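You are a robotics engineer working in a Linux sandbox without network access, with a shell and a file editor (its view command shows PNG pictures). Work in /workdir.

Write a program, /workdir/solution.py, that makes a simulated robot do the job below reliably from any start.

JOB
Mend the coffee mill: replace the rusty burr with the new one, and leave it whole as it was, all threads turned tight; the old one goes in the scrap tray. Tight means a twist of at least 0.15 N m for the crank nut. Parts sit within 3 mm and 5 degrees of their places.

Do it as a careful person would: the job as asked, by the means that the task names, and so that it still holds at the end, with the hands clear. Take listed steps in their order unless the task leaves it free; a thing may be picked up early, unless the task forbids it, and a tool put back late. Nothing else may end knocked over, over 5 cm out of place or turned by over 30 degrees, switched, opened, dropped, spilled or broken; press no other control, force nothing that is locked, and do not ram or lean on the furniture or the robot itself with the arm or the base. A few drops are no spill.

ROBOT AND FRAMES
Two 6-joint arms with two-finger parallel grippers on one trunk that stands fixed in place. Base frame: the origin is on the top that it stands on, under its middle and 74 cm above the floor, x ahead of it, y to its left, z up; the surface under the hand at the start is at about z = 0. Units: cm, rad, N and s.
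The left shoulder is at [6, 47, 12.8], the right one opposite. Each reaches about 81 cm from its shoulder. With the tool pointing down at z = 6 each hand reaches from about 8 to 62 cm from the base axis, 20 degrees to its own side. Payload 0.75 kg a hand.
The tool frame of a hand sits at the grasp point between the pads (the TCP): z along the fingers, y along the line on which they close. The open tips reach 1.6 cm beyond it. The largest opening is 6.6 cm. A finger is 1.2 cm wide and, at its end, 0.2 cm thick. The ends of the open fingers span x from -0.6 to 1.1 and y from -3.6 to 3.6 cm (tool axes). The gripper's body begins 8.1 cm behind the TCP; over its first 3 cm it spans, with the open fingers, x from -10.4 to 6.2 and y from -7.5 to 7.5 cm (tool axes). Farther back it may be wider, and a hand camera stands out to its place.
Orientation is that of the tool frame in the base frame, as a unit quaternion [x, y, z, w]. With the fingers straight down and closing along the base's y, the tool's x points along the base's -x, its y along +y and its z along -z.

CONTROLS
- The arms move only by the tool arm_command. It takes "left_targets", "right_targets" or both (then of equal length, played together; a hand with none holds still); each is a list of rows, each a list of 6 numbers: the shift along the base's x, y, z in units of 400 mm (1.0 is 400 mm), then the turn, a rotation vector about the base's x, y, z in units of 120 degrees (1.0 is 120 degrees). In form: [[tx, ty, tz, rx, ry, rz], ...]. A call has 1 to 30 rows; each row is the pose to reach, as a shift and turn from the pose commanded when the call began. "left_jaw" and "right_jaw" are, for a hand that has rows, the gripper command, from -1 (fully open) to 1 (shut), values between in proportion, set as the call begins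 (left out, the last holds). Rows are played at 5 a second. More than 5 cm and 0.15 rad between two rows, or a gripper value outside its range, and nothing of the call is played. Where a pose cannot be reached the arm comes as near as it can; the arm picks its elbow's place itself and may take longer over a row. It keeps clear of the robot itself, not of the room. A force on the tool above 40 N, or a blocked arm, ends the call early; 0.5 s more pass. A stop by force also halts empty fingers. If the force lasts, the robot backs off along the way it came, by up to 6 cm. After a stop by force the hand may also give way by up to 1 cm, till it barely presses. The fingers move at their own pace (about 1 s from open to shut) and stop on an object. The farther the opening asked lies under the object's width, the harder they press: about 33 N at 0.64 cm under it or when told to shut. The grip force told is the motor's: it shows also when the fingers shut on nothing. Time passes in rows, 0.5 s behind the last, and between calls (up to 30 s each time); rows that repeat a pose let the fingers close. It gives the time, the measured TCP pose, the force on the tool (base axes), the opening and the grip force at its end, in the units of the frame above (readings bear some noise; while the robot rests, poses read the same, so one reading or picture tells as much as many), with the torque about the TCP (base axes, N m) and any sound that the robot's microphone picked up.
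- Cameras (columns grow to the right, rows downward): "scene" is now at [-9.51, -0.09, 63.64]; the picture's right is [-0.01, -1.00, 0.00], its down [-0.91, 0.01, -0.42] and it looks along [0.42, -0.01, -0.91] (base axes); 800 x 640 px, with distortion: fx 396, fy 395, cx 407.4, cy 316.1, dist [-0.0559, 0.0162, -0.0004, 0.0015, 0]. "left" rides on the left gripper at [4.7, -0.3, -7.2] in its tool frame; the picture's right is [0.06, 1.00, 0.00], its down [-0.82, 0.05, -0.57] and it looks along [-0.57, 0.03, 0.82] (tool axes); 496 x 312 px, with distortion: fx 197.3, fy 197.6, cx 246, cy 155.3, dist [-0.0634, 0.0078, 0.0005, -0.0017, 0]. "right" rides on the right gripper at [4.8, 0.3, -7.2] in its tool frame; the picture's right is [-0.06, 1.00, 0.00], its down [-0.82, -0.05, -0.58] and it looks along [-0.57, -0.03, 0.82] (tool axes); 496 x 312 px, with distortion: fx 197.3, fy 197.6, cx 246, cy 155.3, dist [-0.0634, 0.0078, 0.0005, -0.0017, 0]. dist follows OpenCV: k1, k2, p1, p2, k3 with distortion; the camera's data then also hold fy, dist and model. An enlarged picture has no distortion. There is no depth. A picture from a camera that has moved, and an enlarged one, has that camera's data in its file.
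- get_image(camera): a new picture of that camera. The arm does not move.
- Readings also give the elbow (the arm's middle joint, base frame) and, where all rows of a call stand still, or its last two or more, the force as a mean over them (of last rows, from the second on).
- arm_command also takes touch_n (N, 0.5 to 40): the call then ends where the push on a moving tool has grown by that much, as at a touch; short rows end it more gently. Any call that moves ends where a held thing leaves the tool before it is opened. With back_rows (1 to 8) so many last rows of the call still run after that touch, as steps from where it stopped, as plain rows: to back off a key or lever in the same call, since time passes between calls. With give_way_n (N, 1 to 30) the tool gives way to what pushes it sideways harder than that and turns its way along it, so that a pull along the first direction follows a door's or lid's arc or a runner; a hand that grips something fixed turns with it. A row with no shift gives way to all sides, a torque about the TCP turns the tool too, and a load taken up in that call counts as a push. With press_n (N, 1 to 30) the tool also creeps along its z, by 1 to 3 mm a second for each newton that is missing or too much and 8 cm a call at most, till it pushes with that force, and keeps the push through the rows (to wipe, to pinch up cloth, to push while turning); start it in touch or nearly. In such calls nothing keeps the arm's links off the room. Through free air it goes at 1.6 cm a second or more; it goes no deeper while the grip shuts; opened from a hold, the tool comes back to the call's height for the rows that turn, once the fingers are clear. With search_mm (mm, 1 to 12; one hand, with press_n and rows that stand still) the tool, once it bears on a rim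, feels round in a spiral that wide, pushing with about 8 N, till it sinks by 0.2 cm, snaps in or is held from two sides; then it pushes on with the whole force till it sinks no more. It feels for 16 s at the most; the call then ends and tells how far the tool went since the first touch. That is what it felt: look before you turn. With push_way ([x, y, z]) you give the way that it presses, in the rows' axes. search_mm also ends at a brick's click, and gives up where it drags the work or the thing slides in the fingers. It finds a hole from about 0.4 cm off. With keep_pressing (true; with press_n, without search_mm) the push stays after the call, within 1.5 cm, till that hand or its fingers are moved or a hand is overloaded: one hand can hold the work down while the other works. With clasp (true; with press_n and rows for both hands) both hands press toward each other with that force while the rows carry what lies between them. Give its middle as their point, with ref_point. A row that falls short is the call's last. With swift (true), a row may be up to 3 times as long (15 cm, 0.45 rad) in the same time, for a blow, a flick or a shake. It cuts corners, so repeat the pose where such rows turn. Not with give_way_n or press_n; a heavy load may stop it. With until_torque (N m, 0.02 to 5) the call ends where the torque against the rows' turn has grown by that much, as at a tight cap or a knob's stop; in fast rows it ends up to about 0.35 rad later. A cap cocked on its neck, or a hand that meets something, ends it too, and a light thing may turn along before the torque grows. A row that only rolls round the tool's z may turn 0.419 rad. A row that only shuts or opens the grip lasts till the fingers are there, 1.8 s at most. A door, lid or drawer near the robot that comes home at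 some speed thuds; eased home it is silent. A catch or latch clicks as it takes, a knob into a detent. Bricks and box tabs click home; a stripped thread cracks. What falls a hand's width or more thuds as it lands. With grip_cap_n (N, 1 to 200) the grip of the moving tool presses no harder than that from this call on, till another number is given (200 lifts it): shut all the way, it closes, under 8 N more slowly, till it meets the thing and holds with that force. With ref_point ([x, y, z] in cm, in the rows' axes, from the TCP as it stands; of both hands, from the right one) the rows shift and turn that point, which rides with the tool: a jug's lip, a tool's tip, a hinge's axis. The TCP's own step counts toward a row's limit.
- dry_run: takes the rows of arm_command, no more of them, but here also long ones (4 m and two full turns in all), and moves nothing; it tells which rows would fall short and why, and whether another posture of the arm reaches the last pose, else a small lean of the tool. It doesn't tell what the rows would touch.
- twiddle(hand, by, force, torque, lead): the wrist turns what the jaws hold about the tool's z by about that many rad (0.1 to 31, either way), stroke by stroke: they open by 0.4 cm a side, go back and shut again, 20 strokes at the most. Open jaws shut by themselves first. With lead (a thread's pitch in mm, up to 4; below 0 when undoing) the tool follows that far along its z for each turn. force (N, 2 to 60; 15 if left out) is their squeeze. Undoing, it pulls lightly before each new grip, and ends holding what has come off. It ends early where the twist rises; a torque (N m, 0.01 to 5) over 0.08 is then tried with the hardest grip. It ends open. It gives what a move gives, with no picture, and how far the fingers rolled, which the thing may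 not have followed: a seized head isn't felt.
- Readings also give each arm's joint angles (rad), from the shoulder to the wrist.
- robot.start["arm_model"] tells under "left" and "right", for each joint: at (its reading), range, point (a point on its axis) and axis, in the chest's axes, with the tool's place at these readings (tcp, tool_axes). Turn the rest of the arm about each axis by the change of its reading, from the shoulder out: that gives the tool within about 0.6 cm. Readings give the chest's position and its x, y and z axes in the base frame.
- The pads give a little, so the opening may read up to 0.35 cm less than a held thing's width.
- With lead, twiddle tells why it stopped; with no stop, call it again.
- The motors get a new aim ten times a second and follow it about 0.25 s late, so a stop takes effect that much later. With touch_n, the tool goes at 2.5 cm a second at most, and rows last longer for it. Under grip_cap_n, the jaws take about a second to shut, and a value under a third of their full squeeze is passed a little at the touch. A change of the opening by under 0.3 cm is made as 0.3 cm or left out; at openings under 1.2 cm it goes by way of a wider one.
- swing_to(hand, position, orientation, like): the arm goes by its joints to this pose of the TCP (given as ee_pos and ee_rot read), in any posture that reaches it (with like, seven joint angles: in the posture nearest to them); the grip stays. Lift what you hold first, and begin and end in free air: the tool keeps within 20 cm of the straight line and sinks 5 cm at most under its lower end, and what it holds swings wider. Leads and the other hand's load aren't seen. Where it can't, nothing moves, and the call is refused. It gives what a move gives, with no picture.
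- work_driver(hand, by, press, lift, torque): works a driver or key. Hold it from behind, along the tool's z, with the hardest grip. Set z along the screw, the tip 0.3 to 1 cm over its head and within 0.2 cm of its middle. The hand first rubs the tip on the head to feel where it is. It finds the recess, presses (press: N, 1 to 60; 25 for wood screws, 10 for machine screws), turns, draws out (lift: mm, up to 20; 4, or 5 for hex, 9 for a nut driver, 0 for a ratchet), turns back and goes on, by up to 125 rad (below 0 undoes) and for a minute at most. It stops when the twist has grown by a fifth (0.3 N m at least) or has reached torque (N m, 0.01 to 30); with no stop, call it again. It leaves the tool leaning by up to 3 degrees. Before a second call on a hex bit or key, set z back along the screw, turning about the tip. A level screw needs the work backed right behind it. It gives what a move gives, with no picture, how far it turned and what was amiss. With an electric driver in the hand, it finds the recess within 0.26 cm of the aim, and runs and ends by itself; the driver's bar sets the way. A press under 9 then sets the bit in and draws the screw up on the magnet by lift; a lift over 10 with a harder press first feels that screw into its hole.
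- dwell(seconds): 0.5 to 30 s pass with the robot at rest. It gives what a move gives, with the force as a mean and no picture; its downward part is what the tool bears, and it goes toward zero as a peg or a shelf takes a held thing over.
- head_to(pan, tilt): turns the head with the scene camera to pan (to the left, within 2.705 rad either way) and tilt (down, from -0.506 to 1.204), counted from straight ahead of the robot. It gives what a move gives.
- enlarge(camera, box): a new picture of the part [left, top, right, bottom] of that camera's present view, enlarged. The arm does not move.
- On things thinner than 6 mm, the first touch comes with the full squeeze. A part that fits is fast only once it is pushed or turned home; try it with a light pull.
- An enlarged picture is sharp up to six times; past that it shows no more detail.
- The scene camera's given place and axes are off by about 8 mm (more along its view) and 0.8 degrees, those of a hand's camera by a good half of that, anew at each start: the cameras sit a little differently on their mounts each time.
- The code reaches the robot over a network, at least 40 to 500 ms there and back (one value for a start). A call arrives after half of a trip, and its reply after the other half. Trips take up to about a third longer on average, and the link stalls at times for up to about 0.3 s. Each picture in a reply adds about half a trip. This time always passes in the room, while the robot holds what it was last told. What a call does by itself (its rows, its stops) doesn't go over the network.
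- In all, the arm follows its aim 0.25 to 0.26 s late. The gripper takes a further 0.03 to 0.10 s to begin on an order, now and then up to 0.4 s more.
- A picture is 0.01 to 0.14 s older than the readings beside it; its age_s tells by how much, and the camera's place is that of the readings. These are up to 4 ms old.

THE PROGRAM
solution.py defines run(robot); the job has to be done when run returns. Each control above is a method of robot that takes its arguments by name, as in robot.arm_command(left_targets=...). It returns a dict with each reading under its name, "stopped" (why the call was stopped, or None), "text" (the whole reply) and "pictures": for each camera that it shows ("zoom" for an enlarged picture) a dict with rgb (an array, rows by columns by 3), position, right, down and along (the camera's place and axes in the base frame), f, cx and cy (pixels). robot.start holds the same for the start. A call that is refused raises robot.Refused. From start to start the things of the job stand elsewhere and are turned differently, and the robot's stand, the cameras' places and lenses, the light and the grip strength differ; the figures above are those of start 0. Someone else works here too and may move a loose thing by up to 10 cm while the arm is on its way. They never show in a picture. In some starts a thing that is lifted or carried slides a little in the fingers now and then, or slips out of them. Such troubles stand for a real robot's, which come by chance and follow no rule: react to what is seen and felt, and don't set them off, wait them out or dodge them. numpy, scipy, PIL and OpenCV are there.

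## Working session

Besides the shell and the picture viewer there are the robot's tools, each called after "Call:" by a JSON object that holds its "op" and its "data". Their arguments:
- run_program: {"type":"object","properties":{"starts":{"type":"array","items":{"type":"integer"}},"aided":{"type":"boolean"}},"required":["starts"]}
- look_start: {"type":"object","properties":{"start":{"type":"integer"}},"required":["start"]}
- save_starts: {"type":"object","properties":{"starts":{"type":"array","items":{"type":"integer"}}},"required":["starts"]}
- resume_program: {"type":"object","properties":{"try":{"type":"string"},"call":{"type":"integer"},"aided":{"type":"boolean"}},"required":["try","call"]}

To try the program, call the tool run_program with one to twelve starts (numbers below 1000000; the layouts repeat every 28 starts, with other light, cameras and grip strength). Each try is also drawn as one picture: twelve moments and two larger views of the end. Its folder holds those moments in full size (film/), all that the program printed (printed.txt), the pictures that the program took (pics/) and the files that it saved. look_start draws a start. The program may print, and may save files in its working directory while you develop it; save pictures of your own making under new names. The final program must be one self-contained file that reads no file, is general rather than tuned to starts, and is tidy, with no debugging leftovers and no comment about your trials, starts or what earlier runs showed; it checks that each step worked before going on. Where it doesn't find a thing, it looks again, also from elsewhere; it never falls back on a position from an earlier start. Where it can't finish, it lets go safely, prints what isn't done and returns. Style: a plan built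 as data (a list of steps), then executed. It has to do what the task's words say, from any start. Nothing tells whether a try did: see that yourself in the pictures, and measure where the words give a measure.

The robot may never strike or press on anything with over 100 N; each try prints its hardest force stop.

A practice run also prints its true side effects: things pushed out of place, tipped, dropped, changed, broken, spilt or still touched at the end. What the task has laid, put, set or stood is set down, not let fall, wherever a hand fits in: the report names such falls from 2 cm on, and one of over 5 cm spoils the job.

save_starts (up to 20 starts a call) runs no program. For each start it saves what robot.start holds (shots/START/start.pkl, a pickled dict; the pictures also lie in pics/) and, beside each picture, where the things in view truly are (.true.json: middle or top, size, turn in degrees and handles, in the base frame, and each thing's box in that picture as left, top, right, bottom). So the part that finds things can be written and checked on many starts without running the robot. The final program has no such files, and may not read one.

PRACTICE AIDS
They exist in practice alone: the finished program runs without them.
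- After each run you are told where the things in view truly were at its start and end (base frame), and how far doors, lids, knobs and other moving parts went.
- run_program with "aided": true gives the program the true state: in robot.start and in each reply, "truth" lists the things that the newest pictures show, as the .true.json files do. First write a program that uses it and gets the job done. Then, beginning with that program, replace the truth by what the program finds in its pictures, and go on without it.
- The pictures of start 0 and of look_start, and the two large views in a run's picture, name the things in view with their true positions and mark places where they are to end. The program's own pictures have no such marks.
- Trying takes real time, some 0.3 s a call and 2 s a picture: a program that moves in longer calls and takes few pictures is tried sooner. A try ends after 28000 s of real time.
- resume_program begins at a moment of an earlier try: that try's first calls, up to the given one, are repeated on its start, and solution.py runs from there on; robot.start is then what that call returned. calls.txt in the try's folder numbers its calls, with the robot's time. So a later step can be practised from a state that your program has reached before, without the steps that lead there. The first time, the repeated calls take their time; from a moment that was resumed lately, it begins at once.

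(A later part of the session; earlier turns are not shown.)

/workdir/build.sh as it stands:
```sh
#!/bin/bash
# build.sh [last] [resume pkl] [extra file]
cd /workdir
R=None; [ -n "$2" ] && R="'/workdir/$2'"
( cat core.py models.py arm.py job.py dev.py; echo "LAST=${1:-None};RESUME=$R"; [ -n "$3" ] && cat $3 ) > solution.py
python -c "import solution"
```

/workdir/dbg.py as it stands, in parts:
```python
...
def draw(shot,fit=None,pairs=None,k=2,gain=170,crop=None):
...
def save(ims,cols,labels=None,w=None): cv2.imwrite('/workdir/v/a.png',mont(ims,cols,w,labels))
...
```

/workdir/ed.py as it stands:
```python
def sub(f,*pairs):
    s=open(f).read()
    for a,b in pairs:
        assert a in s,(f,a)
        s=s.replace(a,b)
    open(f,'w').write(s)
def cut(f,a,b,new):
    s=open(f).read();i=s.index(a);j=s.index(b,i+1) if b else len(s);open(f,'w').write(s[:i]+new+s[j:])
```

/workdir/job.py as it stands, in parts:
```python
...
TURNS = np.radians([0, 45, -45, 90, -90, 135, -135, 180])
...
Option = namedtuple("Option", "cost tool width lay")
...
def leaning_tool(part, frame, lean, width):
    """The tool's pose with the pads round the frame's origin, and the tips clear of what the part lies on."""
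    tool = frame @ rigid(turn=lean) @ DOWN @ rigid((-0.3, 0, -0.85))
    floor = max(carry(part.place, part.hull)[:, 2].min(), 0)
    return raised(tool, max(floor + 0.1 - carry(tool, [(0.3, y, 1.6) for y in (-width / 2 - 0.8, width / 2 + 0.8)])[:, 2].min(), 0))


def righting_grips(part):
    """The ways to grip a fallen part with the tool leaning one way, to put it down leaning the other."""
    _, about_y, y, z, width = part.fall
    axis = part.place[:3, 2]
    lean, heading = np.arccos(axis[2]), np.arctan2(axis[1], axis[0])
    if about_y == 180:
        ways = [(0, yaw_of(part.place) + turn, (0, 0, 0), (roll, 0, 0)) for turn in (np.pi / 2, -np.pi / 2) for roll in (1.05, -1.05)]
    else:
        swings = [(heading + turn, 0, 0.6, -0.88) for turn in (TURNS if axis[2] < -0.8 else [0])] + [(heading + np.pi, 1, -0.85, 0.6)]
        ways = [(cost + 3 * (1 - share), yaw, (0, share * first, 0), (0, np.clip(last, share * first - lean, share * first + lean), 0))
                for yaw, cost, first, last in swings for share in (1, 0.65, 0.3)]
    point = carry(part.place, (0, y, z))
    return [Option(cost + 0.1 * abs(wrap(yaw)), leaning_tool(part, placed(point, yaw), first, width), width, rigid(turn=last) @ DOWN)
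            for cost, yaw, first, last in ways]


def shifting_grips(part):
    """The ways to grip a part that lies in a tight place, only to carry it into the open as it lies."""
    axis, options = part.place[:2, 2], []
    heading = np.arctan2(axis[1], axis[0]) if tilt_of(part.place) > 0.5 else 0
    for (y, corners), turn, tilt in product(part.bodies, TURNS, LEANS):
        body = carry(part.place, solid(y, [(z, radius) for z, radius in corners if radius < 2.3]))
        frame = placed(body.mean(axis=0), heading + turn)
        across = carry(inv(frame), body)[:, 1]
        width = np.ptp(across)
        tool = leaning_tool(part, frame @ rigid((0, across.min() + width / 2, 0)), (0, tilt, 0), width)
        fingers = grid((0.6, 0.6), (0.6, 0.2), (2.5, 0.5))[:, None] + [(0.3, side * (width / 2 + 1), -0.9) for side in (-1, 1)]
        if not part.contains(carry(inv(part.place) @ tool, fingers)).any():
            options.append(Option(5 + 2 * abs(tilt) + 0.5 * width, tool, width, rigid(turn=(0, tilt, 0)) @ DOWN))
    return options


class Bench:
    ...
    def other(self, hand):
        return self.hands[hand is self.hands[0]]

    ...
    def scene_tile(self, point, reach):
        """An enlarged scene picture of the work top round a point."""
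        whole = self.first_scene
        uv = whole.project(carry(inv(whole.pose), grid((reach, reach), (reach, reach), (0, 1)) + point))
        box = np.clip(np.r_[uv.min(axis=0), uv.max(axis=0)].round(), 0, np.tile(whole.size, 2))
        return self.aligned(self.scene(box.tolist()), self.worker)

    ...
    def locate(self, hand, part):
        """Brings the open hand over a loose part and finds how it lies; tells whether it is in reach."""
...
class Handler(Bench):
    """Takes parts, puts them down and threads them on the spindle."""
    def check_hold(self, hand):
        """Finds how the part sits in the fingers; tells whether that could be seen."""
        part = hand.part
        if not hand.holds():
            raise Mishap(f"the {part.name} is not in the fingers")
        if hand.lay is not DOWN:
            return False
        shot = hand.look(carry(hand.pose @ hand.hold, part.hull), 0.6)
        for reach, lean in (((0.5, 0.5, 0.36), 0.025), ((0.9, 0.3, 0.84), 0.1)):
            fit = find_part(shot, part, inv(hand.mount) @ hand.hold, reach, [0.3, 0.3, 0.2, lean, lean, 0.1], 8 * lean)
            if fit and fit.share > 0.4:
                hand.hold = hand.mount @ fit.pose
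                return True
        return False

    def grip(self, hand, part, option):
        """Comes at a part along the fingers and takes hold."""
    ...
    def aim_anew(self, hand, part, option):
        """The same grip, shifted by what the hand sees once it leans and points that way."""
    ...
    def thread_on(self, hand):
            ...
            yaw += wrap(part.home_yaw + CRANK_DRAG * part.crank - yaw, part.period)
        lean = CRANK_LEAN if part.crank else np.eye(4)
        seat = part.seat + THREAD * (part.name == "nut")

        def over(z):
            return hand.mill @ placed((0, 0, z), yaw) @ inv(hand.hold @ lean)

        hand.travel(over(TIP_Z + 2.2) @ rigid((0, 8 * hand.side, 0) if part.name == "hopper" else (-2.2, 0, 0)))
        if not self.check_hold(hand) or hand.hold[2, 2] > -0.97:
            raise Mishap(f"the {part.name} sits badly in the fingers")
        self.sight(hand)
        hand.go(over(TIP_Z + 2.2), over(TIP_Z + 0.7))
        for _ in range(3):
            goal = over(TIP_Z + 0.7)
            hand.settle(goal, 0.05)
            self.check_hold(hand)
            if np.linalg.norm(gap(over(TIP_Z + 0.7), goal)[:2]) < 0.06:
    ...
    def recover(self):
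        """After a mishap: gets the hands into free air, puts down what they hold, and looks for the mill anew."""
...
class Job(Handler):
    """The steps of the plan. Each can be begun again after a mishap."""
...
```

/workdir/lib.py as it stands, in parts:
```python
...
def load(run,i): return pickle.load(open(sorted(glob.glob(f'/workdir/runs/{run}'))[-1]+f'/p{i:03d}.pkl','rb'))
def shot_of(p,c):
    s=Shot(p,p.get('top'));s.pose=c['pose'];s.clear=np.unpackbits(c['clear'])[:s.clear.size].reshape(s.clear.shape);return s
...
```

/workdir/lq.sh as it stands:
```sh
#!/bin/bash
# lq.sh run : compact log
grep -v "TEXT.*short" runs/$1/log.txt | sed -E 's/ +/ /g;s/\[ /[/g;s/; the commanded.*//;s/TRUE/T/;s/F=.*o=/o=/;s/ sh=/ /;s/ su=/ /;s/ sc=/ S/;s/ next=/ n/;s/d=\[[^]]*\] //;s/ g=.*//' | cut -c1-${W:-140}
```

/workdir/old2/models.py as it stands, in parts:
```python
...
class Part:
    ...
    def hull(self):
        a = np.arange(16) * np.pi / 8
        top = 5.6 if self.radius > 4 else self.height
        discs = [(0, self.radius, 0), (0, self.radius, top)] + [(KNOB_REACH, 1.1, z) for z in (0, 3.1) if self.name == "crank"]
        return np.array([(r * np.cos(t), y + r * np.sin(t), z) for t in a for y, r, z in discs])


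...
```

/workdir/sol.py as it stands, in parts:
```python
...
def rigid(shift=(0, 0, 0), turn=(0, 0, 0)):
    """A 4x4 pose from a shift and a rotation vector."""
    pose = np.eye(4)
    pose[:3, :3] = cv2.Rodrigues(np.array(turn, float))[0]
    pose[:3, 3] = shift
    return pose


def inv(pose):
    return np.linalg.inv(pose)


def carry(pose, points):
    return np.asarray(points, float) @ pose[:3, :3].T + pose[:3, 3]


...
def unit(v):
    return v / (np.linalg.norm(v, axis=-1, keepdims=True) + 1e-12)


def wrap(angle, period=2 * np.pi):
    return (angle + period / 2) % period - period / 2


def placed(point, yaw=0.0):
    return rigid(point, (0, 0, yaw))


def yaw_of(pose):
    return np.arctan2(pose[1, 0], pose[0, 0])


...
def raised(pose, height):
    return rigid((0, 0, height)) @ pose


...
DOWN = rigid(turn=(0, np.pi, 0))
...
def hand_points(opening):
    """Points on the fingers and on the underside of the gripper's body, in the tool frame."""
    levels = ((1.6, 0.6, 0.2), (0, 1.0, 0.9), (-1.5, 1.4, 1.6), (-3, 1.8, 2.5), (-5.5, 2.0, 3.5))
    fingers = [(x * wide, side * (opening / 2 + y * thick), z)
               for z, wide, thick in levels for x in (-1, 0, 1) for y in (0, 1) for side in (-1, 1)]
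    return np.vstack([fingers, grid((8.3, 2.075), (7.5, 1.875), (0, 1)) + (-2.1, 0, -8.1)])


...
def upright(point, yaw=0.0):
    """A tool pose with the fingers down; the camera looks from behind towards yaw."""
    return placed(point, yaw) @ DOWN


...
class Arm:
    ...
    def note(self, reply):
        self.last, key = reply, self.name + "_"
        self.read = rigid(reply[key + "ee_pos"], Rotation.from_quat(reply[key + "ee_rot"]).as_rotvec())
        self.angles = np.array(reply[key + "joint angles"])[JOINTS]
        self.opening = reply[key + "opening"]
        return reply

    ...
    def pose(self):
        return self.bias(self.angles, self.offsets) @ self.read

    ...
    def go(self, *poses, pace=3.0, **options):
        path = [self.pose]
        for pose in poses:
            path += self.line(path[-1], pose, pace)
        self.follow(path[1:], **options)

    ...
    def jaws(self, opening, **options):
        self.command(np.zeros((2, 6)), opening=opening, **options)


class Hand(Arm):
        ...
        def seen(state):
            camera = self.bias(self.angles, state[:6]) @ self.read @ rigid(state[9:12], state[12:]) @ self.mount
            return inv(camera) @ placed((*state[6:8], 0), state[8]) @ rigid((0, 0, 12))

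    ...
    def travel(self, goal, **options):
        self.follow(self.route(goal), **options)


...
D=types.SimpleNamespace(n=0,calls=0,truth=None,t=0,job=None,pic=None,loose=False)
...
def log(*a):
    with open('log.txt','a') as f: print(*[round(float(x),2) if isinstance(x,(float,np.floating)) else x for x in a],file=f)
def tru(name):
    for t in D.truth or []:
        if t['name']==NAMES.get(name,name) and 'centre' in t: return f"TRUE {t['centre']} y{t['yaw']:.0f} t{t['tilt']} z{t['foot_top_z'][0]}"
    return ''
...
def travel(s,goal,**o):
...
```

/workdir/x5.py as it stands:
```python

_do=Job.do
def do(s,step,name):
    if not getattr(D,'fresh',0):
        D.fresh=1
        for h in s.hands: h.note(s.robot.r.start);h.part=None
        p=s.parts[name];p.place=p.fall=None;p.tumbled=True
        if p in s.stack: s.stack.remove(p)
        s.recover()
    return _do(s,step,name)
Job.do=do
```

```bash
cd /workdir && cp job.py job_roll.py && python - <<'E'
from ed import *
cut('job.py','def righting_grips','def shifting_grips','''def righting_grips(part):
    """The ways to grip a fallen part with the tool leaning one way, to put it down leaning the other."""
    y, z, width = part.fall[2:]
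    axis, point, options = part.place[:3, 2], carry(part.place, (0, y, z)), []
    lean, heading = np.arccos(axis[2]), np.arctan2(axis[1], axis[0])
    swings = [(heading + turn, 0, 0.6, -0.88) for turn in (TURNS if lean > 2.5 and not part.crank else [0])] + [(heading + np.pi, 1, -0.85, 0.6)]
    most = 1.15 if lean > 2.5 and part.crank else 1
    for (yaw, cost, first, last), share in product(swings, (1, 0.65, 0.3)):
        first, cost = most * share * first, cost + 3 * (1 - share) + 0.1 * abs(wrap(yaw))
        lay = rigid(turn=(0, np.clip(most * last, first - lean, first + lean), 0)) @ DOWN
        options.append(Option(cost, leaning_tool(part, placed(point, yaw), first, width), width, lay))
    return options


''')
sub('job.py',("tool = frame @ rigid(turn=lean) @ DOWN","tool = frame @ rigid(turn=(0, lean, 0)) @ DOWN"),("(0, tilt, 0), width)\n","tilt, width)\n"))
E
cat >> x5.py <<'E'
_put=Handler.put_aside
def put_aside(s,hand,shared=False):
    D.puts=getattr(D,'puts',0)+1
    if D.puts>5: raise RuntimeError('enough')
    _put(s,hand,shared)
Handler.put_aside=put_aside
E
./build.sh 13 runs/035_start52/s12.pkl x5.py
```

```text
(no output)
```

Call:
{"op": "resume_program", "data": {"try": "035_start52", "call": 591, "aided": true}}

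```text
start 52: the program ran to its end; ended at 1651 s after 155 calls; force stops 0; side effects: burr crank is still touched; burr setter was dropped, not set down; burr crank was dropped, not set down; burr worn was dropped, not set down; burr hopper was dropped, not set down; picture: runs/037_start52/film.png
truly, at the start (base frame, cm): coffee mill middle [14.5, -5.0, 8.6], turned 90.0 degrees; new burr middle [24.9, -35.8, 1.9], turned -132.0 degrees; bean hopper middle [14.5, -5.0, 10.1], turned 90.0 degrees; setting ring middle [14.5, -5.0, 14.0], turned 90.0 degrees; mill crank middle [14.5, -2.8, 16.0], turned 90.0 degrees; crank nut middle [14.5, -5.0, 16.7], turned 90.0 degrees; rusty burr middle [14.5, -5.0, 8.8], turned 90.0 degrees; scrap tray top [16.6, 23.4, 0.4], turned 104.0 degrees; spares tray middle [27.3, -34.6, 0.8], turned 91.0 degrees; scrap tray middle [16.6, 23.4, 1.3], turned 104.0 degrees
truly, at the end (base frame, cm): coffee mill middle [14.4, -5.5, 8.6], turned 89.0 degrees; new burr middle [14.4, -5.5, 8.8], turned -121.0 degrees; bean hopper middle [14.5, -5.4, 10.1], turned -151.0 degrees; setting ring middle [14.5, -5.4, 14.0], turned 89.0 degrees; mill crank middle [15.1, -1.2, 19.6], turned 94.0 degrees; crank nut middle [14.4, -19.9, 0.9], turned -23.0 degrees; rusty burr middle [16.8, 23.7, 1.9], turned 90.0 degrees; scrap tray top [16.6, 23.4, 0.4], turned 104.0 degrees; scrap tray middle [16.6, 23.4, 1.3], turned 104.0 degrees; coffee mill leaflet middle [-21.3, -8.0, 13.3], turned 104.0 degrees; spares tray middle [27.3, -34.6, 0.8], turned 91.0 degrees
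mishap: the crank sits badly in the fingers
mishap: the crank sits badly in the fingers
mishap: the crank sits badly in the fingers
```

```bash
cd /workdir && ./lq.sh 037_start52 | head -70
```

```text
STEP 12 install crank call=575 t=0 pics=148
 scene mill [13.87 -4.93 0. ] -1.15
 new [(27.0, -18.0, 0.0683), (30.0, -23.0, 0.0217)]
 p151 s loose crank r5 0.67 S1.02 n0.57 (20, 180) [26.91 -17.61 1.75] y31 T [29.7, -19.7, 1.0] y-60 t160 z-1.8
 choose right [28.76 -20.39 3.85] [67.5 0. ] 0 0.0 0.0
 p152 r loose crank r6 0.55 S0.97 n0.55 (20, 180) [27.71 -16.95 1.59] y33 T [29.7, -19.7, 1.0] y-60 t160 z-1.8
 choose right [28.21 -17.63 1.66] [-53.07 25.7 ] 1.14 1.14 1.14
 p153 r loose crank r5 0.59 S1.02 n0.76 (20, 180) [27.61 -17.02 1.38] y34 T [29.7, -19.7, 1.0] y-60 t160 z-1.8
 anew [-0.08 -0.06 -0. ]
 at r c593 t=1306 p=[28.17 -17.74 1.72] err=[0.04 -0.04 0.05 -0. -0.09 0.05] o=4.0
 shut r c594 t=1308 p=[28.13 -17.69 1.7 ] yaw=-53 o=2.32
 choose right [20.42 -18.07 2.06] [45. 57.98] 15.42 15.42 15.42
 down r c601 t=1324 p=[20.48 -18.01 1.94] err=[0.06 0.06 -0.12 0.24 -0.05 -0.07] o=2.32
 choose right [20.5 -17.92 8.85] [68.34 0. ] 11 11.0 0.0
 p155 r loose crank r6 0.59 S0.93 n0.64 (20, 180) [23.03 -16.37 1.44] y69 T [25.9, -18.0, 1.0] y-19 t160 z-1.8
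 choose right [26.31 -17.44 3.85] [67.5 0. ] 0 0.0 0.0
 p156 r loose crank r6 0.64 S0.97 n0.53 (20, 180) [22.9 -16.52 1.6 ] y70 T [25.9, -18.0, 1.0] y-19 t160 z-1.8
 choose right [23.63 -16.93 1.67] [-29.24 25.7 ] 1.1 1.1 1.1
 p157 r loose crank r5 0.57 S0.97 n0.76 (20, 180) [22.91 -16.5 1.43] y70 T [25.9, -18.0, 1.0] y-19 t160 z-1.8
 anew [0.02 0.03 -0. ]
 at r c614 t=1373 p=[23.74 -16.83 1.59] err=[0.09 0.06 -0.08 -0.02 -0.28 -0.08] o=4.0
 shut r c615 t=1375 p=[23.74 -16.84 1.6 ] yaw=-29 o=2.27
 choose right [7.61 -20.43 2.03] [0. 57.98] 17.01 17.01 15.47
 down r c622 t=1388 p=[7.63 -20.49 1.79] err=[0.01 -0.06 -0.24 -0.14 0.15 0. ] o=2.21
 choose right [7.37 -20.47 3.85] [155.11 0. ] 0 0.0 0.0
 p159 r loose crank r6 0.61 S1.01 n0.73 (20, 180) [9.79 -19.83 1.6 ] y161 T [11.3, -17.9, 1.0] y73 t160 z-1.8
 choose right [10.83 -16.81 3.83] [67.5 22.92] 3.6 3.6 3.6
 p160 r loose crank r6 0.64 S0.97 n0.64 (20, 180) [9.85 -19.82 1.5 ] y164 T [11.3, -17.9, 1.0] y73 t160 z-1.8
 choose right [9.71 -19.8 1.7 ] [225. 0.] 6.28 6.28 4.97
 p161 r loose crank r5 0.50 S0.85 n0.54 (20, 180) [9.73 -19.98 1.11] y163 T [11.3, -17.9, 1.0] y73 t160 z-1.8
 anew [-0.11 -0.16 -0. ]
 at r c636 t=1443 p=[9.53 -19.87 1.71] err=[-0.06 0.09 0.01 0.1 0.15 0.15] o=4.21
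 shut r c637 t=1446 p=[9.58 -19.84 1.73] yaw=225 o=2.16
 choose right [23.25 -18.39 1.93] [225. 0.] 15.82 15.82 14.64
 down r c649 t=1460 p=[23.3 -18.42 1.64] err=[0.04 -0.02 -0.3 0.08 -0.12 -0.2 ] o=2.16
 choose right [23.36 -18.63 3.85] [231.67 0. ] 0 0.0 0.0
 p163 r loose crank r6 0.51 S0.79 n0.58 (20, 180) [23.44 -18.39 1.53] y158 T [25.1, -16.5, 1.0] y67 t160 z-1.8
 choose right [24.1 -16.71 3.85] [67.5 0. ] 0 0.0 0.0
 p164 r loose crank r6 0.69 S1.12 n0.97 (20, 180) [23.42 -18.31 1.38] y156 T [25.1, -16.5, 1.0] y67 t160 z-1.8
 choose right [24.9 -15.04 3.85] [67.5 0. ] 0 0.0 0.0
 p165 r loose crank r6 0.59 S1.01 n1.01 up [23.45 -18.31 -0.03] y-24 T [25.1, -16.5, 1.0] y67 t160 z-1.8
 choose right [23.56 -18.21 1.82] [43.52 0. ] 0 0.0 0.0
 p166 r loose crank r5 0.62 S1.07 n0.79 (20, 180) [23.43 -18.33 1.44] y156 T [25.1, -16.5, 1.0] y67 t160 z-1.8
 at r c667 t=1522 p=[23.71 -18.26 1.87] err=[0.15 -0.05 0.05 0.19 -0.05 -0.22] o=3.97
 shut r c668 t=1524 p=[23.7 -18.26 1.87] yaw=43 o=2.16
 p167 held crank 0.29 37 [0.21 0.01 1.69] [1.4 -0.2 -104.4] T [25.4, -16.6, 3.9] y67 t160 z1.2
 p167 held crank 0.60 70 [-0.17 -0.05 1.7 ] [17.3 1.7 -111.2] T [25.4, -16.6, 3.9] y67 t160 z1.2
 p168 held crank 0.51 62 [-0.16 -0.05 1.69] [17.5 2. -108.8] T [15.2, -1.2, 19.4] y92 t173 z17.5
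 MISHAP the crank sits badly in the fingers
 choose right [19.59 -18.66 2.06] [0. 0.] 16.01 16.01 16.01
 p170 held crank 0.53 63 [-0.28 -0.04 1.83] [19. 1.8 -111. ] T [22.3, -18.3, 3.8] y24 t160 z1.1
 down r c682 t=1550 p=[19.52 -18.64 1.97] err=[0. 0.04 -0.23 0.09 0. -0.23] o=2.16
 p171 r loose crank r4 0.59 S0.86 up [19.28 -18.66 0.01] y-70 T [22.3, -18.3, 1.0] y21 t160 z-1.8
 scene mill [13.86 -4.94 0. ] -1.12
 choose right [19.43 -18.67 1.85] [-2.09 0. ] 0 0.0 0.0
 p173 r loose crank r5 0.54 S0.79 up [19.26 -18.6 0.04] y-70 T [22.3, -18.3, 1.0] y21 t160 z-1.8
 choose right [19.41 -18.61 1.89] [-2.83 0. ] 0 0.0 0.0
 at r c695 t=1580 p=[19.39 -18.52 1.9 ] err=[-0.02 0.09 0.01 0.25 -0.07 0.31] o=4.08
 shut r c696 t=1581 p=[19.41 -18.54 1.89] yaw=-3 o=2.16
 p174 held crank 0.27 34 [0.18 -0. 1.64] [1.4 0.9 -106.4] T [22.2, -18.3, 3.9] y21 t160 z1.2
 p174 held crank 0.46 55 [-0.27 0.05 1.78] [17. -2. -109.6] T [22.2, -18.3, 3.9] y21 t160 z1.2
 p175 held crank 0.47 58 [-0.24 -0. 1.68] [18.3 -0.3 -108.5] T [15.1, -1.2, 19.5] y94 t174 z17.6
 MISHAP the crank sits badly in the fingers
 choose right [19.54 -18.6 2.06] [0. 0.] 16.01 16.01 16.01
 p177 held crank 0.54 66 [-0.32 0.02 1.69] [20.3 -1. -109.1] T [22.5, -18.3, 3.7] y23 t160 z1.0
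 down r c710 t=1608 p=[19.55 -18.57 1.98] err=[0.02 0.05 -0.1 0.25 -0.05 -0.15] o=2.16
 p178 r loose crank r4 0.60 S0.88 up [19.3 -18.59 -0.02] y-69 T [22.3, -18.3, 1.0] y22 t160 z-1.8
 scene mill [13.86 -4.92 0. ] -1.18
 choose right [19.45 -18.59 1.85] [-1.46 0. ] 0 0.0 0.0
 p180 r loose crank r5 0.53 S0.77 up [19.31 -18.56 0.05] y-70 T [22.3, -18.3, 1.0] y22 t160 z-1.8
```

```bash
cd /workdir; for f in runs/*/log.txt; do grep "loose crank" $f | grep -oE " t[0-9]+ z" | uniq | tr -d '\n' | sed "s|^|$f |"; echo; done | grep -E " t([1-9][0-9]+) " | cut -c1-200; grep -n "crank" runs/035_start52/printed.txt | head -3; python - <<'E'
import pickle,glob
p=pickle.load(open('runs/036_start52/p176.pkl','rb'))
print([t for t in p['truth'] if 'crank' in t['name'] and 'nut' not in t['name']])
E
```

```text
runs/034_start52/log.txt  t3 z t90 z t3 z
runs/034_start54/log.txt  t90 z
runs/035_start52/log.txt  t3 z t160 z t161 z t160 z t161 z t160 z t161 z t160 z t161 z t160 z t161 z t160 z t161 z t160 z t161 z t160 z t161 z t160 z t161 z t160 z
runs/035_start54/log.txt  t90 z t3 z
runs/035_start56/log.txt  t90 z t3 z
runs/036_start52/log.txt  t160 z t161 z t120 z t3 z
runs/037_start52/log.txt  t160 z
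11:mishap: the crank does not come to sit well in the fingers
12:mishap: the crank does not come to sit well in the fingers
13:mishap: the crank does not come to sit well in the fingers
[{'name': 'mill crank', 'centre': [17.5, -18.7, 1.2], 'size': [6.9, 2.4, 3.1], 'yaw': -102.0, 'tilt': 120, 'foot_top_z': [-1.0, 3.5]}]
```

```bash
cd /workdir && cat > t45.py <<'E'
from lib import *
ims=[]
for run,i,crop in (('036_start52',175,230),('036_start52',177,230),('036_start52',173,230),('037_start52',165,230)):
    p=load(run,i);c=[c for c in p['calls'] if c['kind']=='loose'][0];s=shot_of(p,c)
    ims.append(draw(s,k=1))
save(ims,2,w=600)
E
python t45.py
```

```text
Traceback (most recent call last):
  File "/workdir/t45.py", line 4, in <module>
    p=load(run,i);c=[c for c in p['calls'] if c['kind']=='loose'][0];s=shot_of(p,c)
                    ~~~~~~~~~~~~~~~~~~~~~~~~~~~~~~~~~~~~~~~~~~~~~^^^
IndexError: list index out of range
```

View /workdir/v/a.png

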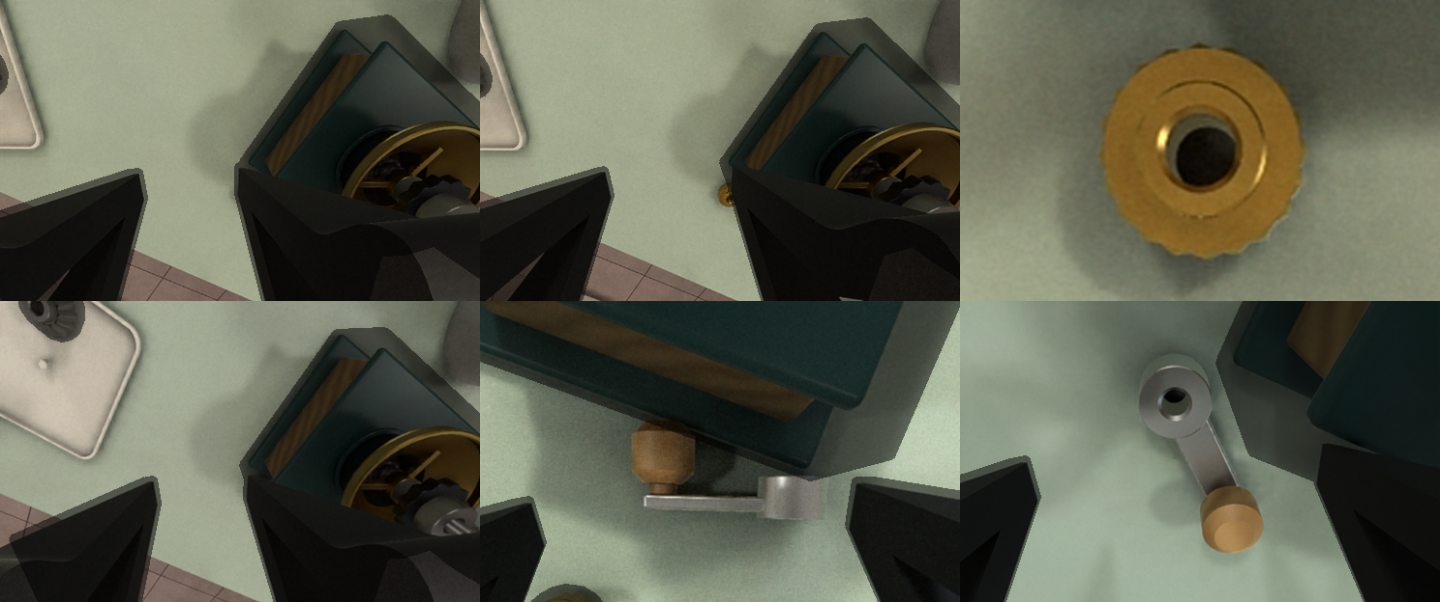

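```bash
cd /workdir && cat > t45.py <<'E'
from lib import *
ims=[]
for run,i in (('036_start52',175),('036_start52',177),('036_start52',172),('037_start52',165)):
    p=load(run,i);c=[c for c in p['calls'] if c['kind']=='loose'][0];s=shot_of(p,c)
    ims.append(draw(s,k=1))
save(ims,2,w=600)
E
python t45.py
```

```text
(no output)
```

View /workdir/v/a.png

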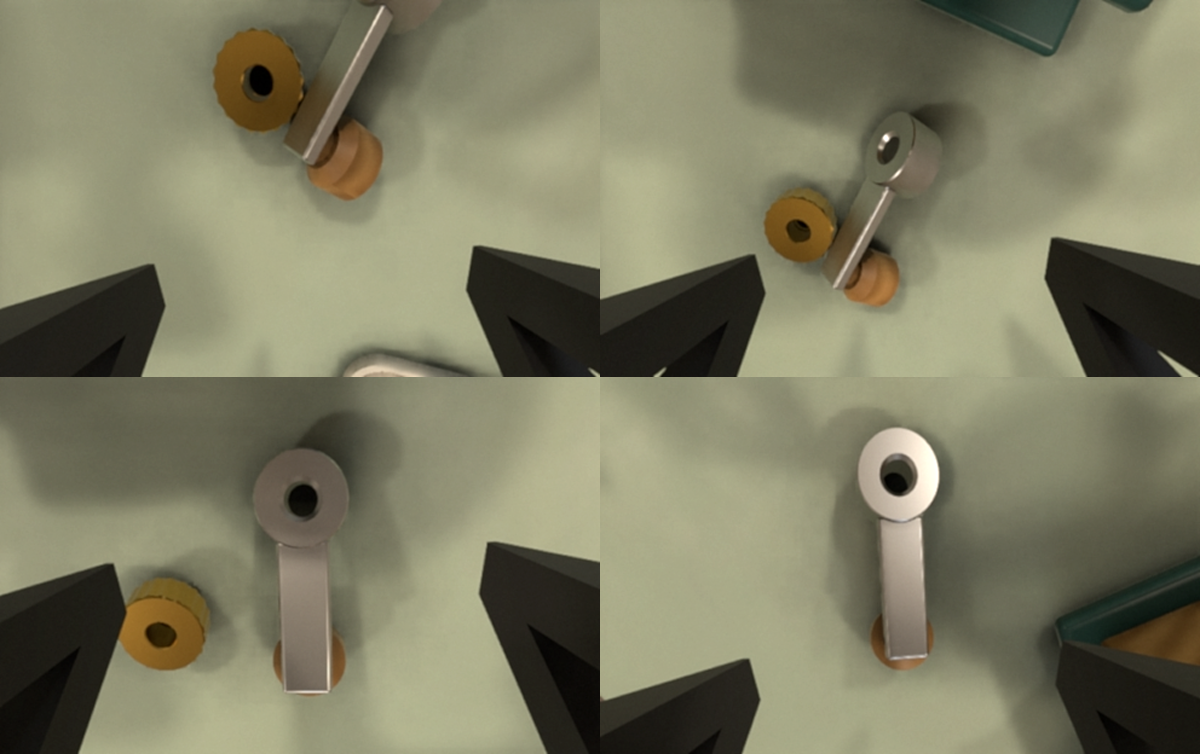

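```bash
cd /workdir && python - <<'E'
from ed import *
cut('job.py','def righting_grips','def shifting_grips','''def righting_grips(part):
    """The ways to grip a fallen part with the tool leaning one way, to put it down leaning another."""
    y, z, width = part.fall[2:]
    axis, point, options = part.place[:3, 2], carry(part.place, (0, y, z)), []
    lean, heading = np.arccos(axis[2]), np.arctan2(axis[1], axis[0])
    swings = [(heading + turn, 0, 0.6, -0.88) for turn in (TURNS if lean > 2.5 and not part.crank else [0])]
    for (yaw, cost, first, last), share in product(swings + [(heading + np.pi, 1, -0.85, 0.6)], (1, 0.65, 0.3)):
        first, cost = share * first, cost + 3 * (1 - share) + 0.1 * abs(wrap(yaw))
        lay = (1.05, 0, 0) if lean > 2.5 and part.crank else (0, np.clip(last, first - lean, first + lean), 0)
        options.append(Option(cost, leaning_tool(part, placed(point, yaw), first, width), width, rigid(turn=lay) @ DOWN))
    return options


''')
sub('job.py',('''"""Finds how the part sits in the fingers; tells whether that could be seen."""''','''"""Finds how the part sits in the fingers; tells whether it is seen to hang upright."""'''),
("""                hand.hold = hand.mount @ fit.pose
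                return True
""","""                hand.hold = hand.mount @ fit.pose
                return hand.hold[2, 2] < -0.97
"""),
("if not self.check_hold(hand) or hand.hold[2, 2] > -0.97:","if not self.check_hold(hand):"))
E
./build.sh 13 runs/035_start52/s12.pkl x5.py
```

```text
(no output)
```

Call:
{"op": "resume_program", "data": {"try": "035_start52", "call": 591, "aided": true}}

```text
start 52: the program ran to its end; ended at 1474 s after 94 calls; force stops 0; side effects: burr crank is still touched; burr setter was dropped, not set down; burr crank was dropped, not set down; burr worn was dropped, not set down; burr hopper was dropped, not set down; picture: runs/038_start52/film.png
truly, at the start (base frame, cm): coffee mill middle [14.5, -5.0, 8.6], turned 90.0 degrees; new burr middle [24.9, -35.8, 1.9], turned -132.0 degrees; bean hopper middle [14.5, -5.0, 10.1], turned 90.0 degrees; setting ring middle [14.5, -5.0, 14.0], turned 90.0 degrees; mill crank middle [14.5, -2.8, 16.0], turned 90.0 degrees; crank nut middle [14.5, -5.0, 16.7], turned 90.0 degrees; rusty burr middle [14.5, -5.0, 8.8], turned 90.0 degrees; scrap tray top [16.6, 23.4, 0.4], turned 104.0 degrees; spares tray middle [27.3, -34.6, 0.8], turned 91.0 degrees; scrap tray middle [16.6, 23.4, 1.3], turned 104.0 degrees
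truly, at the end (base frame, cm): coffee mill middle [14.4, -5.5, 8.6], turned 89.0 degrees; new burr middle [14.4, -5.5, 8.8], turned -121.0 degrees; bean hopper middle [14.5, -5.4, 10.1], turned -151.0 degrees; setting ring middle [14.5, -5.4, 14.0], turned 89.0 degrees; mill crank middle [11.1, -20.7, 21.4], turned 178.0 degrees; crank nut middle [14.4, -19.9, 0.9], turned -23.0 degrees; rusty burr middle [16.8, 23.7, 1.9], turned 90.0 degrees; scrap tray top [16.6, 23.4, 0.4], turned 104.0 degrees; spares tray middle [27.4, -34.8, 0.8], turned 92.0 degrees; scrap tray middle [16.6, 23.4, 1.3], turned 104.0 degrees; coffee mill leaflet middle [-21.3, -8.0, 13.3], turned 104.0 degrees
mishap: the right hand falls short
mishap: there is no room for the crank
mishap: there is no room for the crank
```

```bash
cd /workdir && ./lq.sh 038_start52 | head -70
```

```text
STEP 12 install crank call=575 t=0 pics=148
 scene mill [13.87 -4.93 0. ] -1.15
 new [(27.0, -18.0, 0.0683), (30.0, -23.0, 0.0217)]
 p151 s loose crank r5 0.67 S1.03 n0.57 (20, 180) [26.91 -17.61 1.75] y31 T [29.7, -19.7, 1.0] y-60 t160 z-1.8
 choose right [28.76 -20.39 3.85] [67.5 0. ] 0 0.0 0.0
 p152 r loose crank r6 0.54 S0.94 n0.55 (20, 180) [27.67 -16.97 1.64] y34 T [29.7, -19.7, 1.0] y-60 t160 z-1.8
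 choose right [28.21 -17.73 1.61] [-54.42 34.38] 0.09 0.09 0.09
 p153 r loose crank r5 0.63 S1.04 n0.58 (20, 180) [27.65 -17.01 1.45] y34 T [29.7, -19.7, 1.0] y-60 t160 z-1.8
 anew [0. -0.02 -0. ]
 at r c593 t=1309 p=[28.32 -17.81 1.66] err=[0.11 -0.05 0.04 0.03 -0.35 0.06] o=4.0
 shut r c594 t=1310 p=[28.32 -17.77 1.68] yaw=-54 o=2.32
 choose right [24.54 -11.9 2.67] [-0. 60.16] 16.66 16.66 16.66
 down r c600 t=1324 p=[24.49 -11.9 2.7 ] err=[-0.05 0. 0.03 0.05 -0.05 0.09] o=2.32
 choose right [23.91 -11.52 3.83] [154.43 22.92] 3.6 3.6 3.6
 p155 r loose crank r6 0.57 S0.80 n0.53 (20, 180) [25.28 -9.44 1.5 ] y50 T [28.1, -11.5, 1.0] y-40 t160 z-1.8
 choose right [28. -11.49 3.85] [67.5 0. ] 0 0.0 0.0
 p156 r loose crank r6 0.57 S0.98 n0.53 (20, 180) [25.32 -9.35 1.51] y52 T [28.1, -11.5, 1.0] y-40 t160 z-1.8
 choose right [26.12 -9.83 1.48] [-31.07 34.38] 0.05 0.05 0.05
 p157 r loose crank r5 0.59 S0.94 n0.54 (20, 180) [25.31 -9.5 1.42] y53 T [28.1, -11.5, 1.0] y-40 t160 z-1.8
 anew [-0.01 -0.15 -0. ]
 at r c614 t=1381 p=[26.11 -10.02 1.41] err=[0. -0.04 -0.07 -0.24 -0.23 0.09] o=4.0
 shut r c615 t=1383 p=[26.13 -10. 1.42] yaw=-31 o=2.32
 choose right [20.54 -15.7 2.67] [-0. 60.16] 17.32 17.32 17.32
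 down r c621 t=1396 p=[20.56 -15.51 2.92] err=[0.01 0.19 0.25 0.59 -1.11 0.53] o=2.32
 choose right [19.91 -15.43 3.83] [147.2 22.92] 3.6 3.6 3.6
 p159 r loose crank r6 0.44 S0.74 n0.56 (20, 180) [21.17 -13.4 1.63] y42 T [23.6, -15.6, 1.0] y-52 t160 z-1.8
 choose right [21.63 -13.86 1.85] [135.03 48.7 ] 1.24 1.24 0.08
 p160 r loose crank r5 0.57 S0.92 n0.55 (20, 180) [20.98 -13.4 1.46] y44 T [23.6, -15.6, 1.0] y-52 t160 z-1.8
 anew [-0.2 0.02 -0. ]
 at r c633 t=1434 p=[21.45 -13.88 1.83] err=[0.02 -0.03 -0.03 0.04 -0.48 0.26] o=4.0
 shut r c634 t=1436 p=[21.45 -13.84 1.86] yaw=135 o=2.32
 choose right [10.53 -23.11 2.67] [-90. 60.16] 18.59 18.59 18.59
 MISHAP the right hand falls short
 choose none right 14
 MISHAP there is no room for the crank
 choose none right 14
 MISHAP there is no room for the crank
Traceback (most recent call last):
 File "solution.py", line 1921, in run
 if not job.do(step,name): log('GAVE UP');job.give_up();break
 ~~~~~~^^^^^^^^^^^
 File "solution.py", line 1935, in do
 return _do(s,step,name)
 File "solution.py", line 1823, in do
 return self.attempt(action) or any(self.attempt(self.recover, action) for _ in range(6))
 ~~~^^^^^^^^^^^^^^^^^^^^^^^^^^^^^^^^^^^^^^^^^^^^^^^^^^^^^^
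 File "solution.py", line 1823, in <genexpr>
 return self.attempt(action) or any(self.attempt(self.recover, action) for _ in range(6))
 ~~~~~~~~~~~~^^^^^^^^^^^^^^^^^^^^^^
 File "solution.py", line 1812, in attempt
 action()
 ~~~~~~^^
 File "solution.py", line 1663, in recover
 self.put_aside(hand)
 ~~~~~~~~~~~~~~^^^^^^
 File "solution.py", line 1940, in put_aside
 if D.puts>5: raise RuntimeError('enough')
 ^^^^^^^^^^^^^^^^^^^^^^^^^^^^
RuntimeError: enough
```

```bash
cd /workdir && cat > x6.py <<'E'

def T(s,tag,h):
    m=h.pose[:3,3];s.scene_tile(m*(1,1,0),9);log('  >>',tag,h.pose[:3,3],h.opening,tru('crank'),h.last[h.name+'_wrist_force'])
def do(s,step,name):
    for h in s.hands: h.note(s.robot.r.start);h.part=None
    p=s.parts[name];p.place=p.fall=None;p.tumbled=True
    s.recover();h=s.worker
    for (y,z,w),roll,extra,wide in VARIANTS:
        s.locate(h,p)
        if not p.fall or p.fall[1]!=180: log('not upside down');break
        yaw=min((wrap(yaw_of(p.place)+t) for t in (np.pi/2,-np.pi/2)),key=abs)
        o=Option(0,leaning_tool(p,placed(carry(p.place,(0,y,z)),yaw),0,w),w,rigid(turn=(roll,0,0))@DOWN)
        o=s.aim_anew(h,p,o);s.grip(h,p,o);h.go(raised(h.pose,4),pace=1.0)
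        a=h.lay@h.hold;tool=a@inv(h.hold);hull=carry(a,p.hull)
        low=min(hull[:,2].min(),carry(tool,hand_points(h.width+extra))[:,2].min());log('low',hull[:,2].min(),low)
        goal=placed((29,-16,0),0)@rigid((0,0,-low))@tool
        h.travel(raised(goal,2.5));T(s,'above',h);h.go(raised(goal,.8),pace=1,rest=False);h.go(raised(goal,-.3),pace=.3);T(s,'down',h)
        h.jaws(h.width+wide);h.part=None;T(s,'open',h)
        side=-goal[:3,2]*(1,1,0)
        for d in (.7,1.4,2.1,4):
            h.go(rigid(d*unit(side))@raised(goal,-.2),pace=.5);T(s,f'out {d}',h)
        h.go(raised(h.pose,6));T(s,'up',h)
        p.place=None;p.tumbled=True
        if 't16' not in tru('crank'): break
    return True
Job.do=do
VARIANTS=[((0,.6,2.4),1.05,1.6,1.6),((0,-.1,2.4),1.05,.8,1.6),((4.6,1.3,2.2),1.05,1.0,1.6),((0,.6,2.4),1.2,1.6,1.6)]
E
./build.sh 13 runs/035_start52/s12.pkl x6.py
```

```text
(no output)
```

Call:
{"op": "resume_program", "data": {"try": "035_start52", "call": 591, "aided": true}}

```text
start 52: the program ran to its end; ended at 1570 s after 125 calls; force stops 0; side effects: burr setter was dropped, not set down; burr crank was dropped, not set down; burr worn was dropped, not set down; burr hopper was dropped, not set down; picture: runs/039_start52/film.png
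truly, at the start (base frame, cm): coffee mill middle [14.5, -5.0, 8.6], turned 90.0 degrees; new burr middle [24.9, -35.8, 1.9], turned -132.0 degrees; bean hopper middle [14.5, -5.0, 10.1], turned 90.0 degrees; setting ring middle [14.5, -5.0, 14.0], turned 90.0 degrees; mill crank middle [14.5, -2.8, 16.0], turned 90.0 degrees; crank nut middle [14.5, -5.0, 16.7], turned 90.0 degrees; rusty burr middle [14.5, -5.0, 8.8], turned 90.0 degrees; scrap tray top [16.6, 23.4, 0.4], turned 104.0 degrees; spares tray middle [27.3, -34.6, 0.8], turned 91.0 degrees; scrap tray middle [16.6, 23.4, 1.3], turned 104.0 degrees
truly, at the end (base frame, cm): coffee mill middle [14.4, -5.5, 8.6], turned 89.0 degrees; new burr middle [14.4, -5.5, 8.8], turned -121.0 degrees; bean hopper middle [14.5, -5.4, 10.1], turned -151.0 degrees; setting ring middle [14.5, -5.4, 14.0], turned 89.0 degrees; mill crank middle [31.9, -16.7, 1.2], turned -8.0 degrees; crank nut middle [14.4, -19.9, 0.9], turned -23.0 degrees; rusty burr middle [16.8, 23.7, 1.9], turned 90.0 degrees; scrap tray top [16.6, 23.4, 0.4], turned 104.0 degrees; spares tray middle [27.4, -39.2, 0.8], turned 89.0 degrees; scrap tray middle [16.6, 23.4, 1.3], turned 104.0 degrees
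```

```bash
cd /workdir && grep -v "loose\|choose" runs/039_start52/log.txt | cut -c1-150
```

```text
STEP 12 install crank call=575 t=0 pics=148
 scene mill [13.87 -4.93  0.  ] -1.15
 new [(27.0, -18.0, 0.0683), (30.0, -23.0, 0.0217)]
 anew [ 0.1   0.02 -0.  ]
 at r c592 t=1306 p=[ 28.04 -17.36   1.98] err=[ 0.    0.01  0.09  0.12 -0.13 -0.02] F=[-2.3 -4.  -0.9] Tz=0.03 o=4.0 g=0.0  
 shut r c593 t=1308 p=[ 28.06 -17.35   2.  ] yaw=-56 F=[-1.2 -2.9  0.2] Tz=0.04 o=2.35 g=28.0  
low -1.88 -2.68
  >> above [ 28.83 -16.19   5.21] 2.35 TRUE [31.6, -15.8, 4.8] y-18 t120 z2.5 [-3.3, -2.7, -1.3]
  >> down [ 29.21 -15.82   3.26] 2.35 TRUE [32.0, -15.4, 2.9] y-18 t118 z0.6 [-6.9, -2.6, 11.4]
  >> open [ 29.24 -15.78   3.26] 3.94 TRUE [32.1, -14.3, 0.9] y-8 t161 z-1.7 [-1.7, -1.9, 9.9]
  >> out 0.7 [ 29.24 -16.14   3.32] 3.94 TRUE [32.1, -14.3, 0.9] y-9 t161 z-1.7 [-2.6, 4.5, 10.1]
  >> out 1.4 [ 29.3  -16.9    3.27] 3.94 TRUE [32.1, -14.3, 0.9] y-9 t161 z-1.7 [3.9, 5.7, 5.9]
  >> out 2.1 [ 29.25 -17.69   3.25] 3.94 TRUE [32.1, -14.3, 0.9] y-9 t161 z-1.7 [2.1, 6.7, 6.5]
  >> out 4 [ 29.32 -19.61   3.27] 3.94 TRUE [32.1, -14.3, 0.9] y-9 t161 z-1.7 [1.0, 6.7, 10.4]
  >> up [ 29.35 -19.7    9.24] 3.94 TRUE [32.1, -14.3, 0.9] y-9 t161 z-1.7 [-1.9, 0.6, -2.2]
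 new [(29.0, -14.0, 0.0757), (20.0, -43.0, 0.041), (28.0, -32.0, 0.0323), (32.0, -43.0, 0.0265), (35.0, -15.0, 0.026)]
 anew [ 0.08 -0.06  0.  ]
 at r c621 t=1383 p=[ 29.28 -13.56   2.26] err=[-0.03 -0.09 -0.08 -0.13  0.02 -0.14] F=[ 1.4  1.5 -0.9] Tz=-0.02 o=4.0 g=0.0  
 shut r c622 t=1385 p=[ 29.22 -13.45   2.25] yaw=-7 F=[1.2 1.7 0.2] Tz=0.0 o=2.32 g=28.4  
low -2.02 -2.48
  >> above [ 28.99 -16.1    4.78] 2.32 TRUE [32.0, -15.5, 4.3] y-17 t119 z1.9 [-0.1, -0.5, -5.6]
  >> down [ 29.25 -16.05   2.7 ] 2.32 TRUE [32.3, -15.4, 2.3] y-17 t119 z-0.1 [-8.4, -4.4, 12.9]
  >> open [ 29.2  -16.04   2.69] 3.94 TRUE [32.5, -14.3, 0.9] y-4 t161 z-1.6 [-3.5, -2.8, 3.9]
  >> out 0.7 [ 29.06 -16.33   2.75] 3.94 TRUE [32.5, -14.4, 0.9] y-6 t161 z-1.7 [0.5, 2.9, 2.1]
  >> out 1.4 [ 28.95 -16.97   2.79] 3.94 TRUE [32.5, -14.3, 0.9] y-5 t161 z-1.7 [3.9, 6.9, -0.7]
  >> out 2.1 [ 28.87 -17.72   2.73] 3.94 TRUE [32.5, -14.3, 0.9] y-5 t161 z-1.7 [-4.6, 3.9, 4.6]
  >> out 4 [ 28.98 -19.7    2.77] 3.94 TRUE [32.5, -14.3, 0.9] y-5 t161 z-1.7 [-2.5, 4.9, 4.0]
  >> up [ 29.32 -19.77   8.86] 3.94 TRUE [32.5, -14.3, 0.9] y-5 t161 z-1.7 [2.9, 0.7, -1.3]
 new [(29.0, -14.0, 0.074), (20.0, -43.0, 0.0486), (32.0, -44.0, 0.0329), (28.0, -32.0, 0.0313), (35.0, -15.0, 0.0201)]
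 anew [ 0.01 -0.19  0.  ]
 at r c651 t=1458 p=[ 34.36 -14.1    2.52] err=[-0.04 -0.07 -0.02 -0.09  0.04 -0.07] F=[ 4.5  3.1 -1.2] Tz=0.02 o=3.81 g=0.1  
 shut r c652 t=1460 p=[ 34.36 -14.1    2.52] yaw=-3 F=[3.9 2.8 0.9] Tz=0.01 o=2.13 g=28.2  
low -2.19 -2.48
  >> above [ 29.04 -16.15   4.78] 2.13 TRUE [27.3, -15.0, 4.1] y-22 t114 z1.8 [1.7, -0.1, -2.2]
  >> down [ 29.22 -16.07   2.69] 2.11 TRUE [27.5, -14.9, 2.0] y-23 t113 z-0.3 [-5.1, -3.1, 7.8]
  >> open [ 29.3  -16.04   2.71] 3.7 TRUE [27.8, -14.0, 0.9] y-11 t160 z-1.7 [-1.2, -1.0, 5.5]
  >> out 0.7 [ 29.17 -16.37   2.78] 3.7 TRUE [27.9, -13.8, 0.9] y-8 t161 z-1.7 [5.0, 7.9, 4.1]
  >> out 1.4 [ 29.04 -17.17   2.75] 3.7 TRUE [27.9, -13.8, 0.9] y-7 t161 z-1.7 [0.3, 4.3, 1.3]
  >> out 2.1 [ 28.98 -17.67   2.74] 3.7 TRUE [27.9, -13.8, 0.9] y-7 t161 z-1.7 [-1.5, 4.6, 1.2]
  >> out 4 [ 29.22 -19.89   2.72] 3.7 TRUE [27.9, -13.8, 0.9] y-7 t161 z-1.7 [-0.8, 4.6, 3.9]
  >> up [ 29.43 -19.91   8.64] 3.7 TRUE [27.9, -13.8, 0.9] y-7 t161 z-1.7 [2.0, 1.8, -3.9]
 new [(19.0, -42.0, 0.0496), (28.0, -14.0, 0.0381), (28.0, -32.0, 0.033), (31.0, -45.0, 0.0313), (22.0, -32.0, 0.0163)]
 anew [ 0.    0.05 -0.  ]
 at r c681 t=1540 p=[ 25.19 -12.8    1.78] err=[-0.02  0.02  0.05  0.17 -0.21 -0.13] F=[-0.9 -0.9 -1.7] Tz=-0.02 o=4.0 g=0.0  
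 shut r c682 t=1542 p=[ 25.19 -12.8    1.79] yaw=-8 F=[-0.3  0.1  0.6] Tz=-0.03 o=2.32 g=27.5  
low -1.73 -4.06
  >> above [ 29.09 -16.04   6.57] 2.32 TRUE [31.9, -15.8, 6.5] y-18 t110 z4.4 [0.8, -0.7, -3.0]
  >> down [ 29.22 -16.03   4.12] 2.32 TRUE [32.0, -15.8, 4.1] y-18 t109 z2.0 [-2.0, -5.5, 4.5]
  >> open [ 29.15 -15.98   4.1 ] 3.94 TRUE [32.4, -16.2, 2.3] y-24 t90 z-0.5 [-3.4, -2.9, 1.7]
  >> out 0.7 [ 29.05 -16.37   4.17] 3.94 TRUE [32.3, -16.4, 2.3] y-19 t90 z-0.5 [1.7, 4.2, -0.6]
  >> out 1.4 [ 28.95 -17.15   4.16] 3.94 TRUE [32.2, -16.7, 2.3] y-13 t90 z-0.5 [1.8, 3.9, -0.9]
  >> out 2.1 [ 28.97 -17.8    4.18] 3.94 TRUE [32.1, -16.8, 2.2] y-10 t90 z-0.5 [-1.0, 3.0, 2.7]
  >> out 4 [ 29.15 -19.91   4.17] 3.94 TRUE [31.9, -16.7, 1.2] y-8 t90 z-0.1 [1.4, 2.4, -0.5]
  >> up [ 29.16 -19.86  10.21] 3.94 TRUE [31.9, -16.7, 1.2] y-8 t90 z-0.1 [1.9, -0.7, -2.4]
END call=700 t=1569 pics=198 [ 0.59  0.26  0.24 -1.7  -0.34 -0.47] [-0.54  0.27 -0.02  3.91  0.44  2.79]
```

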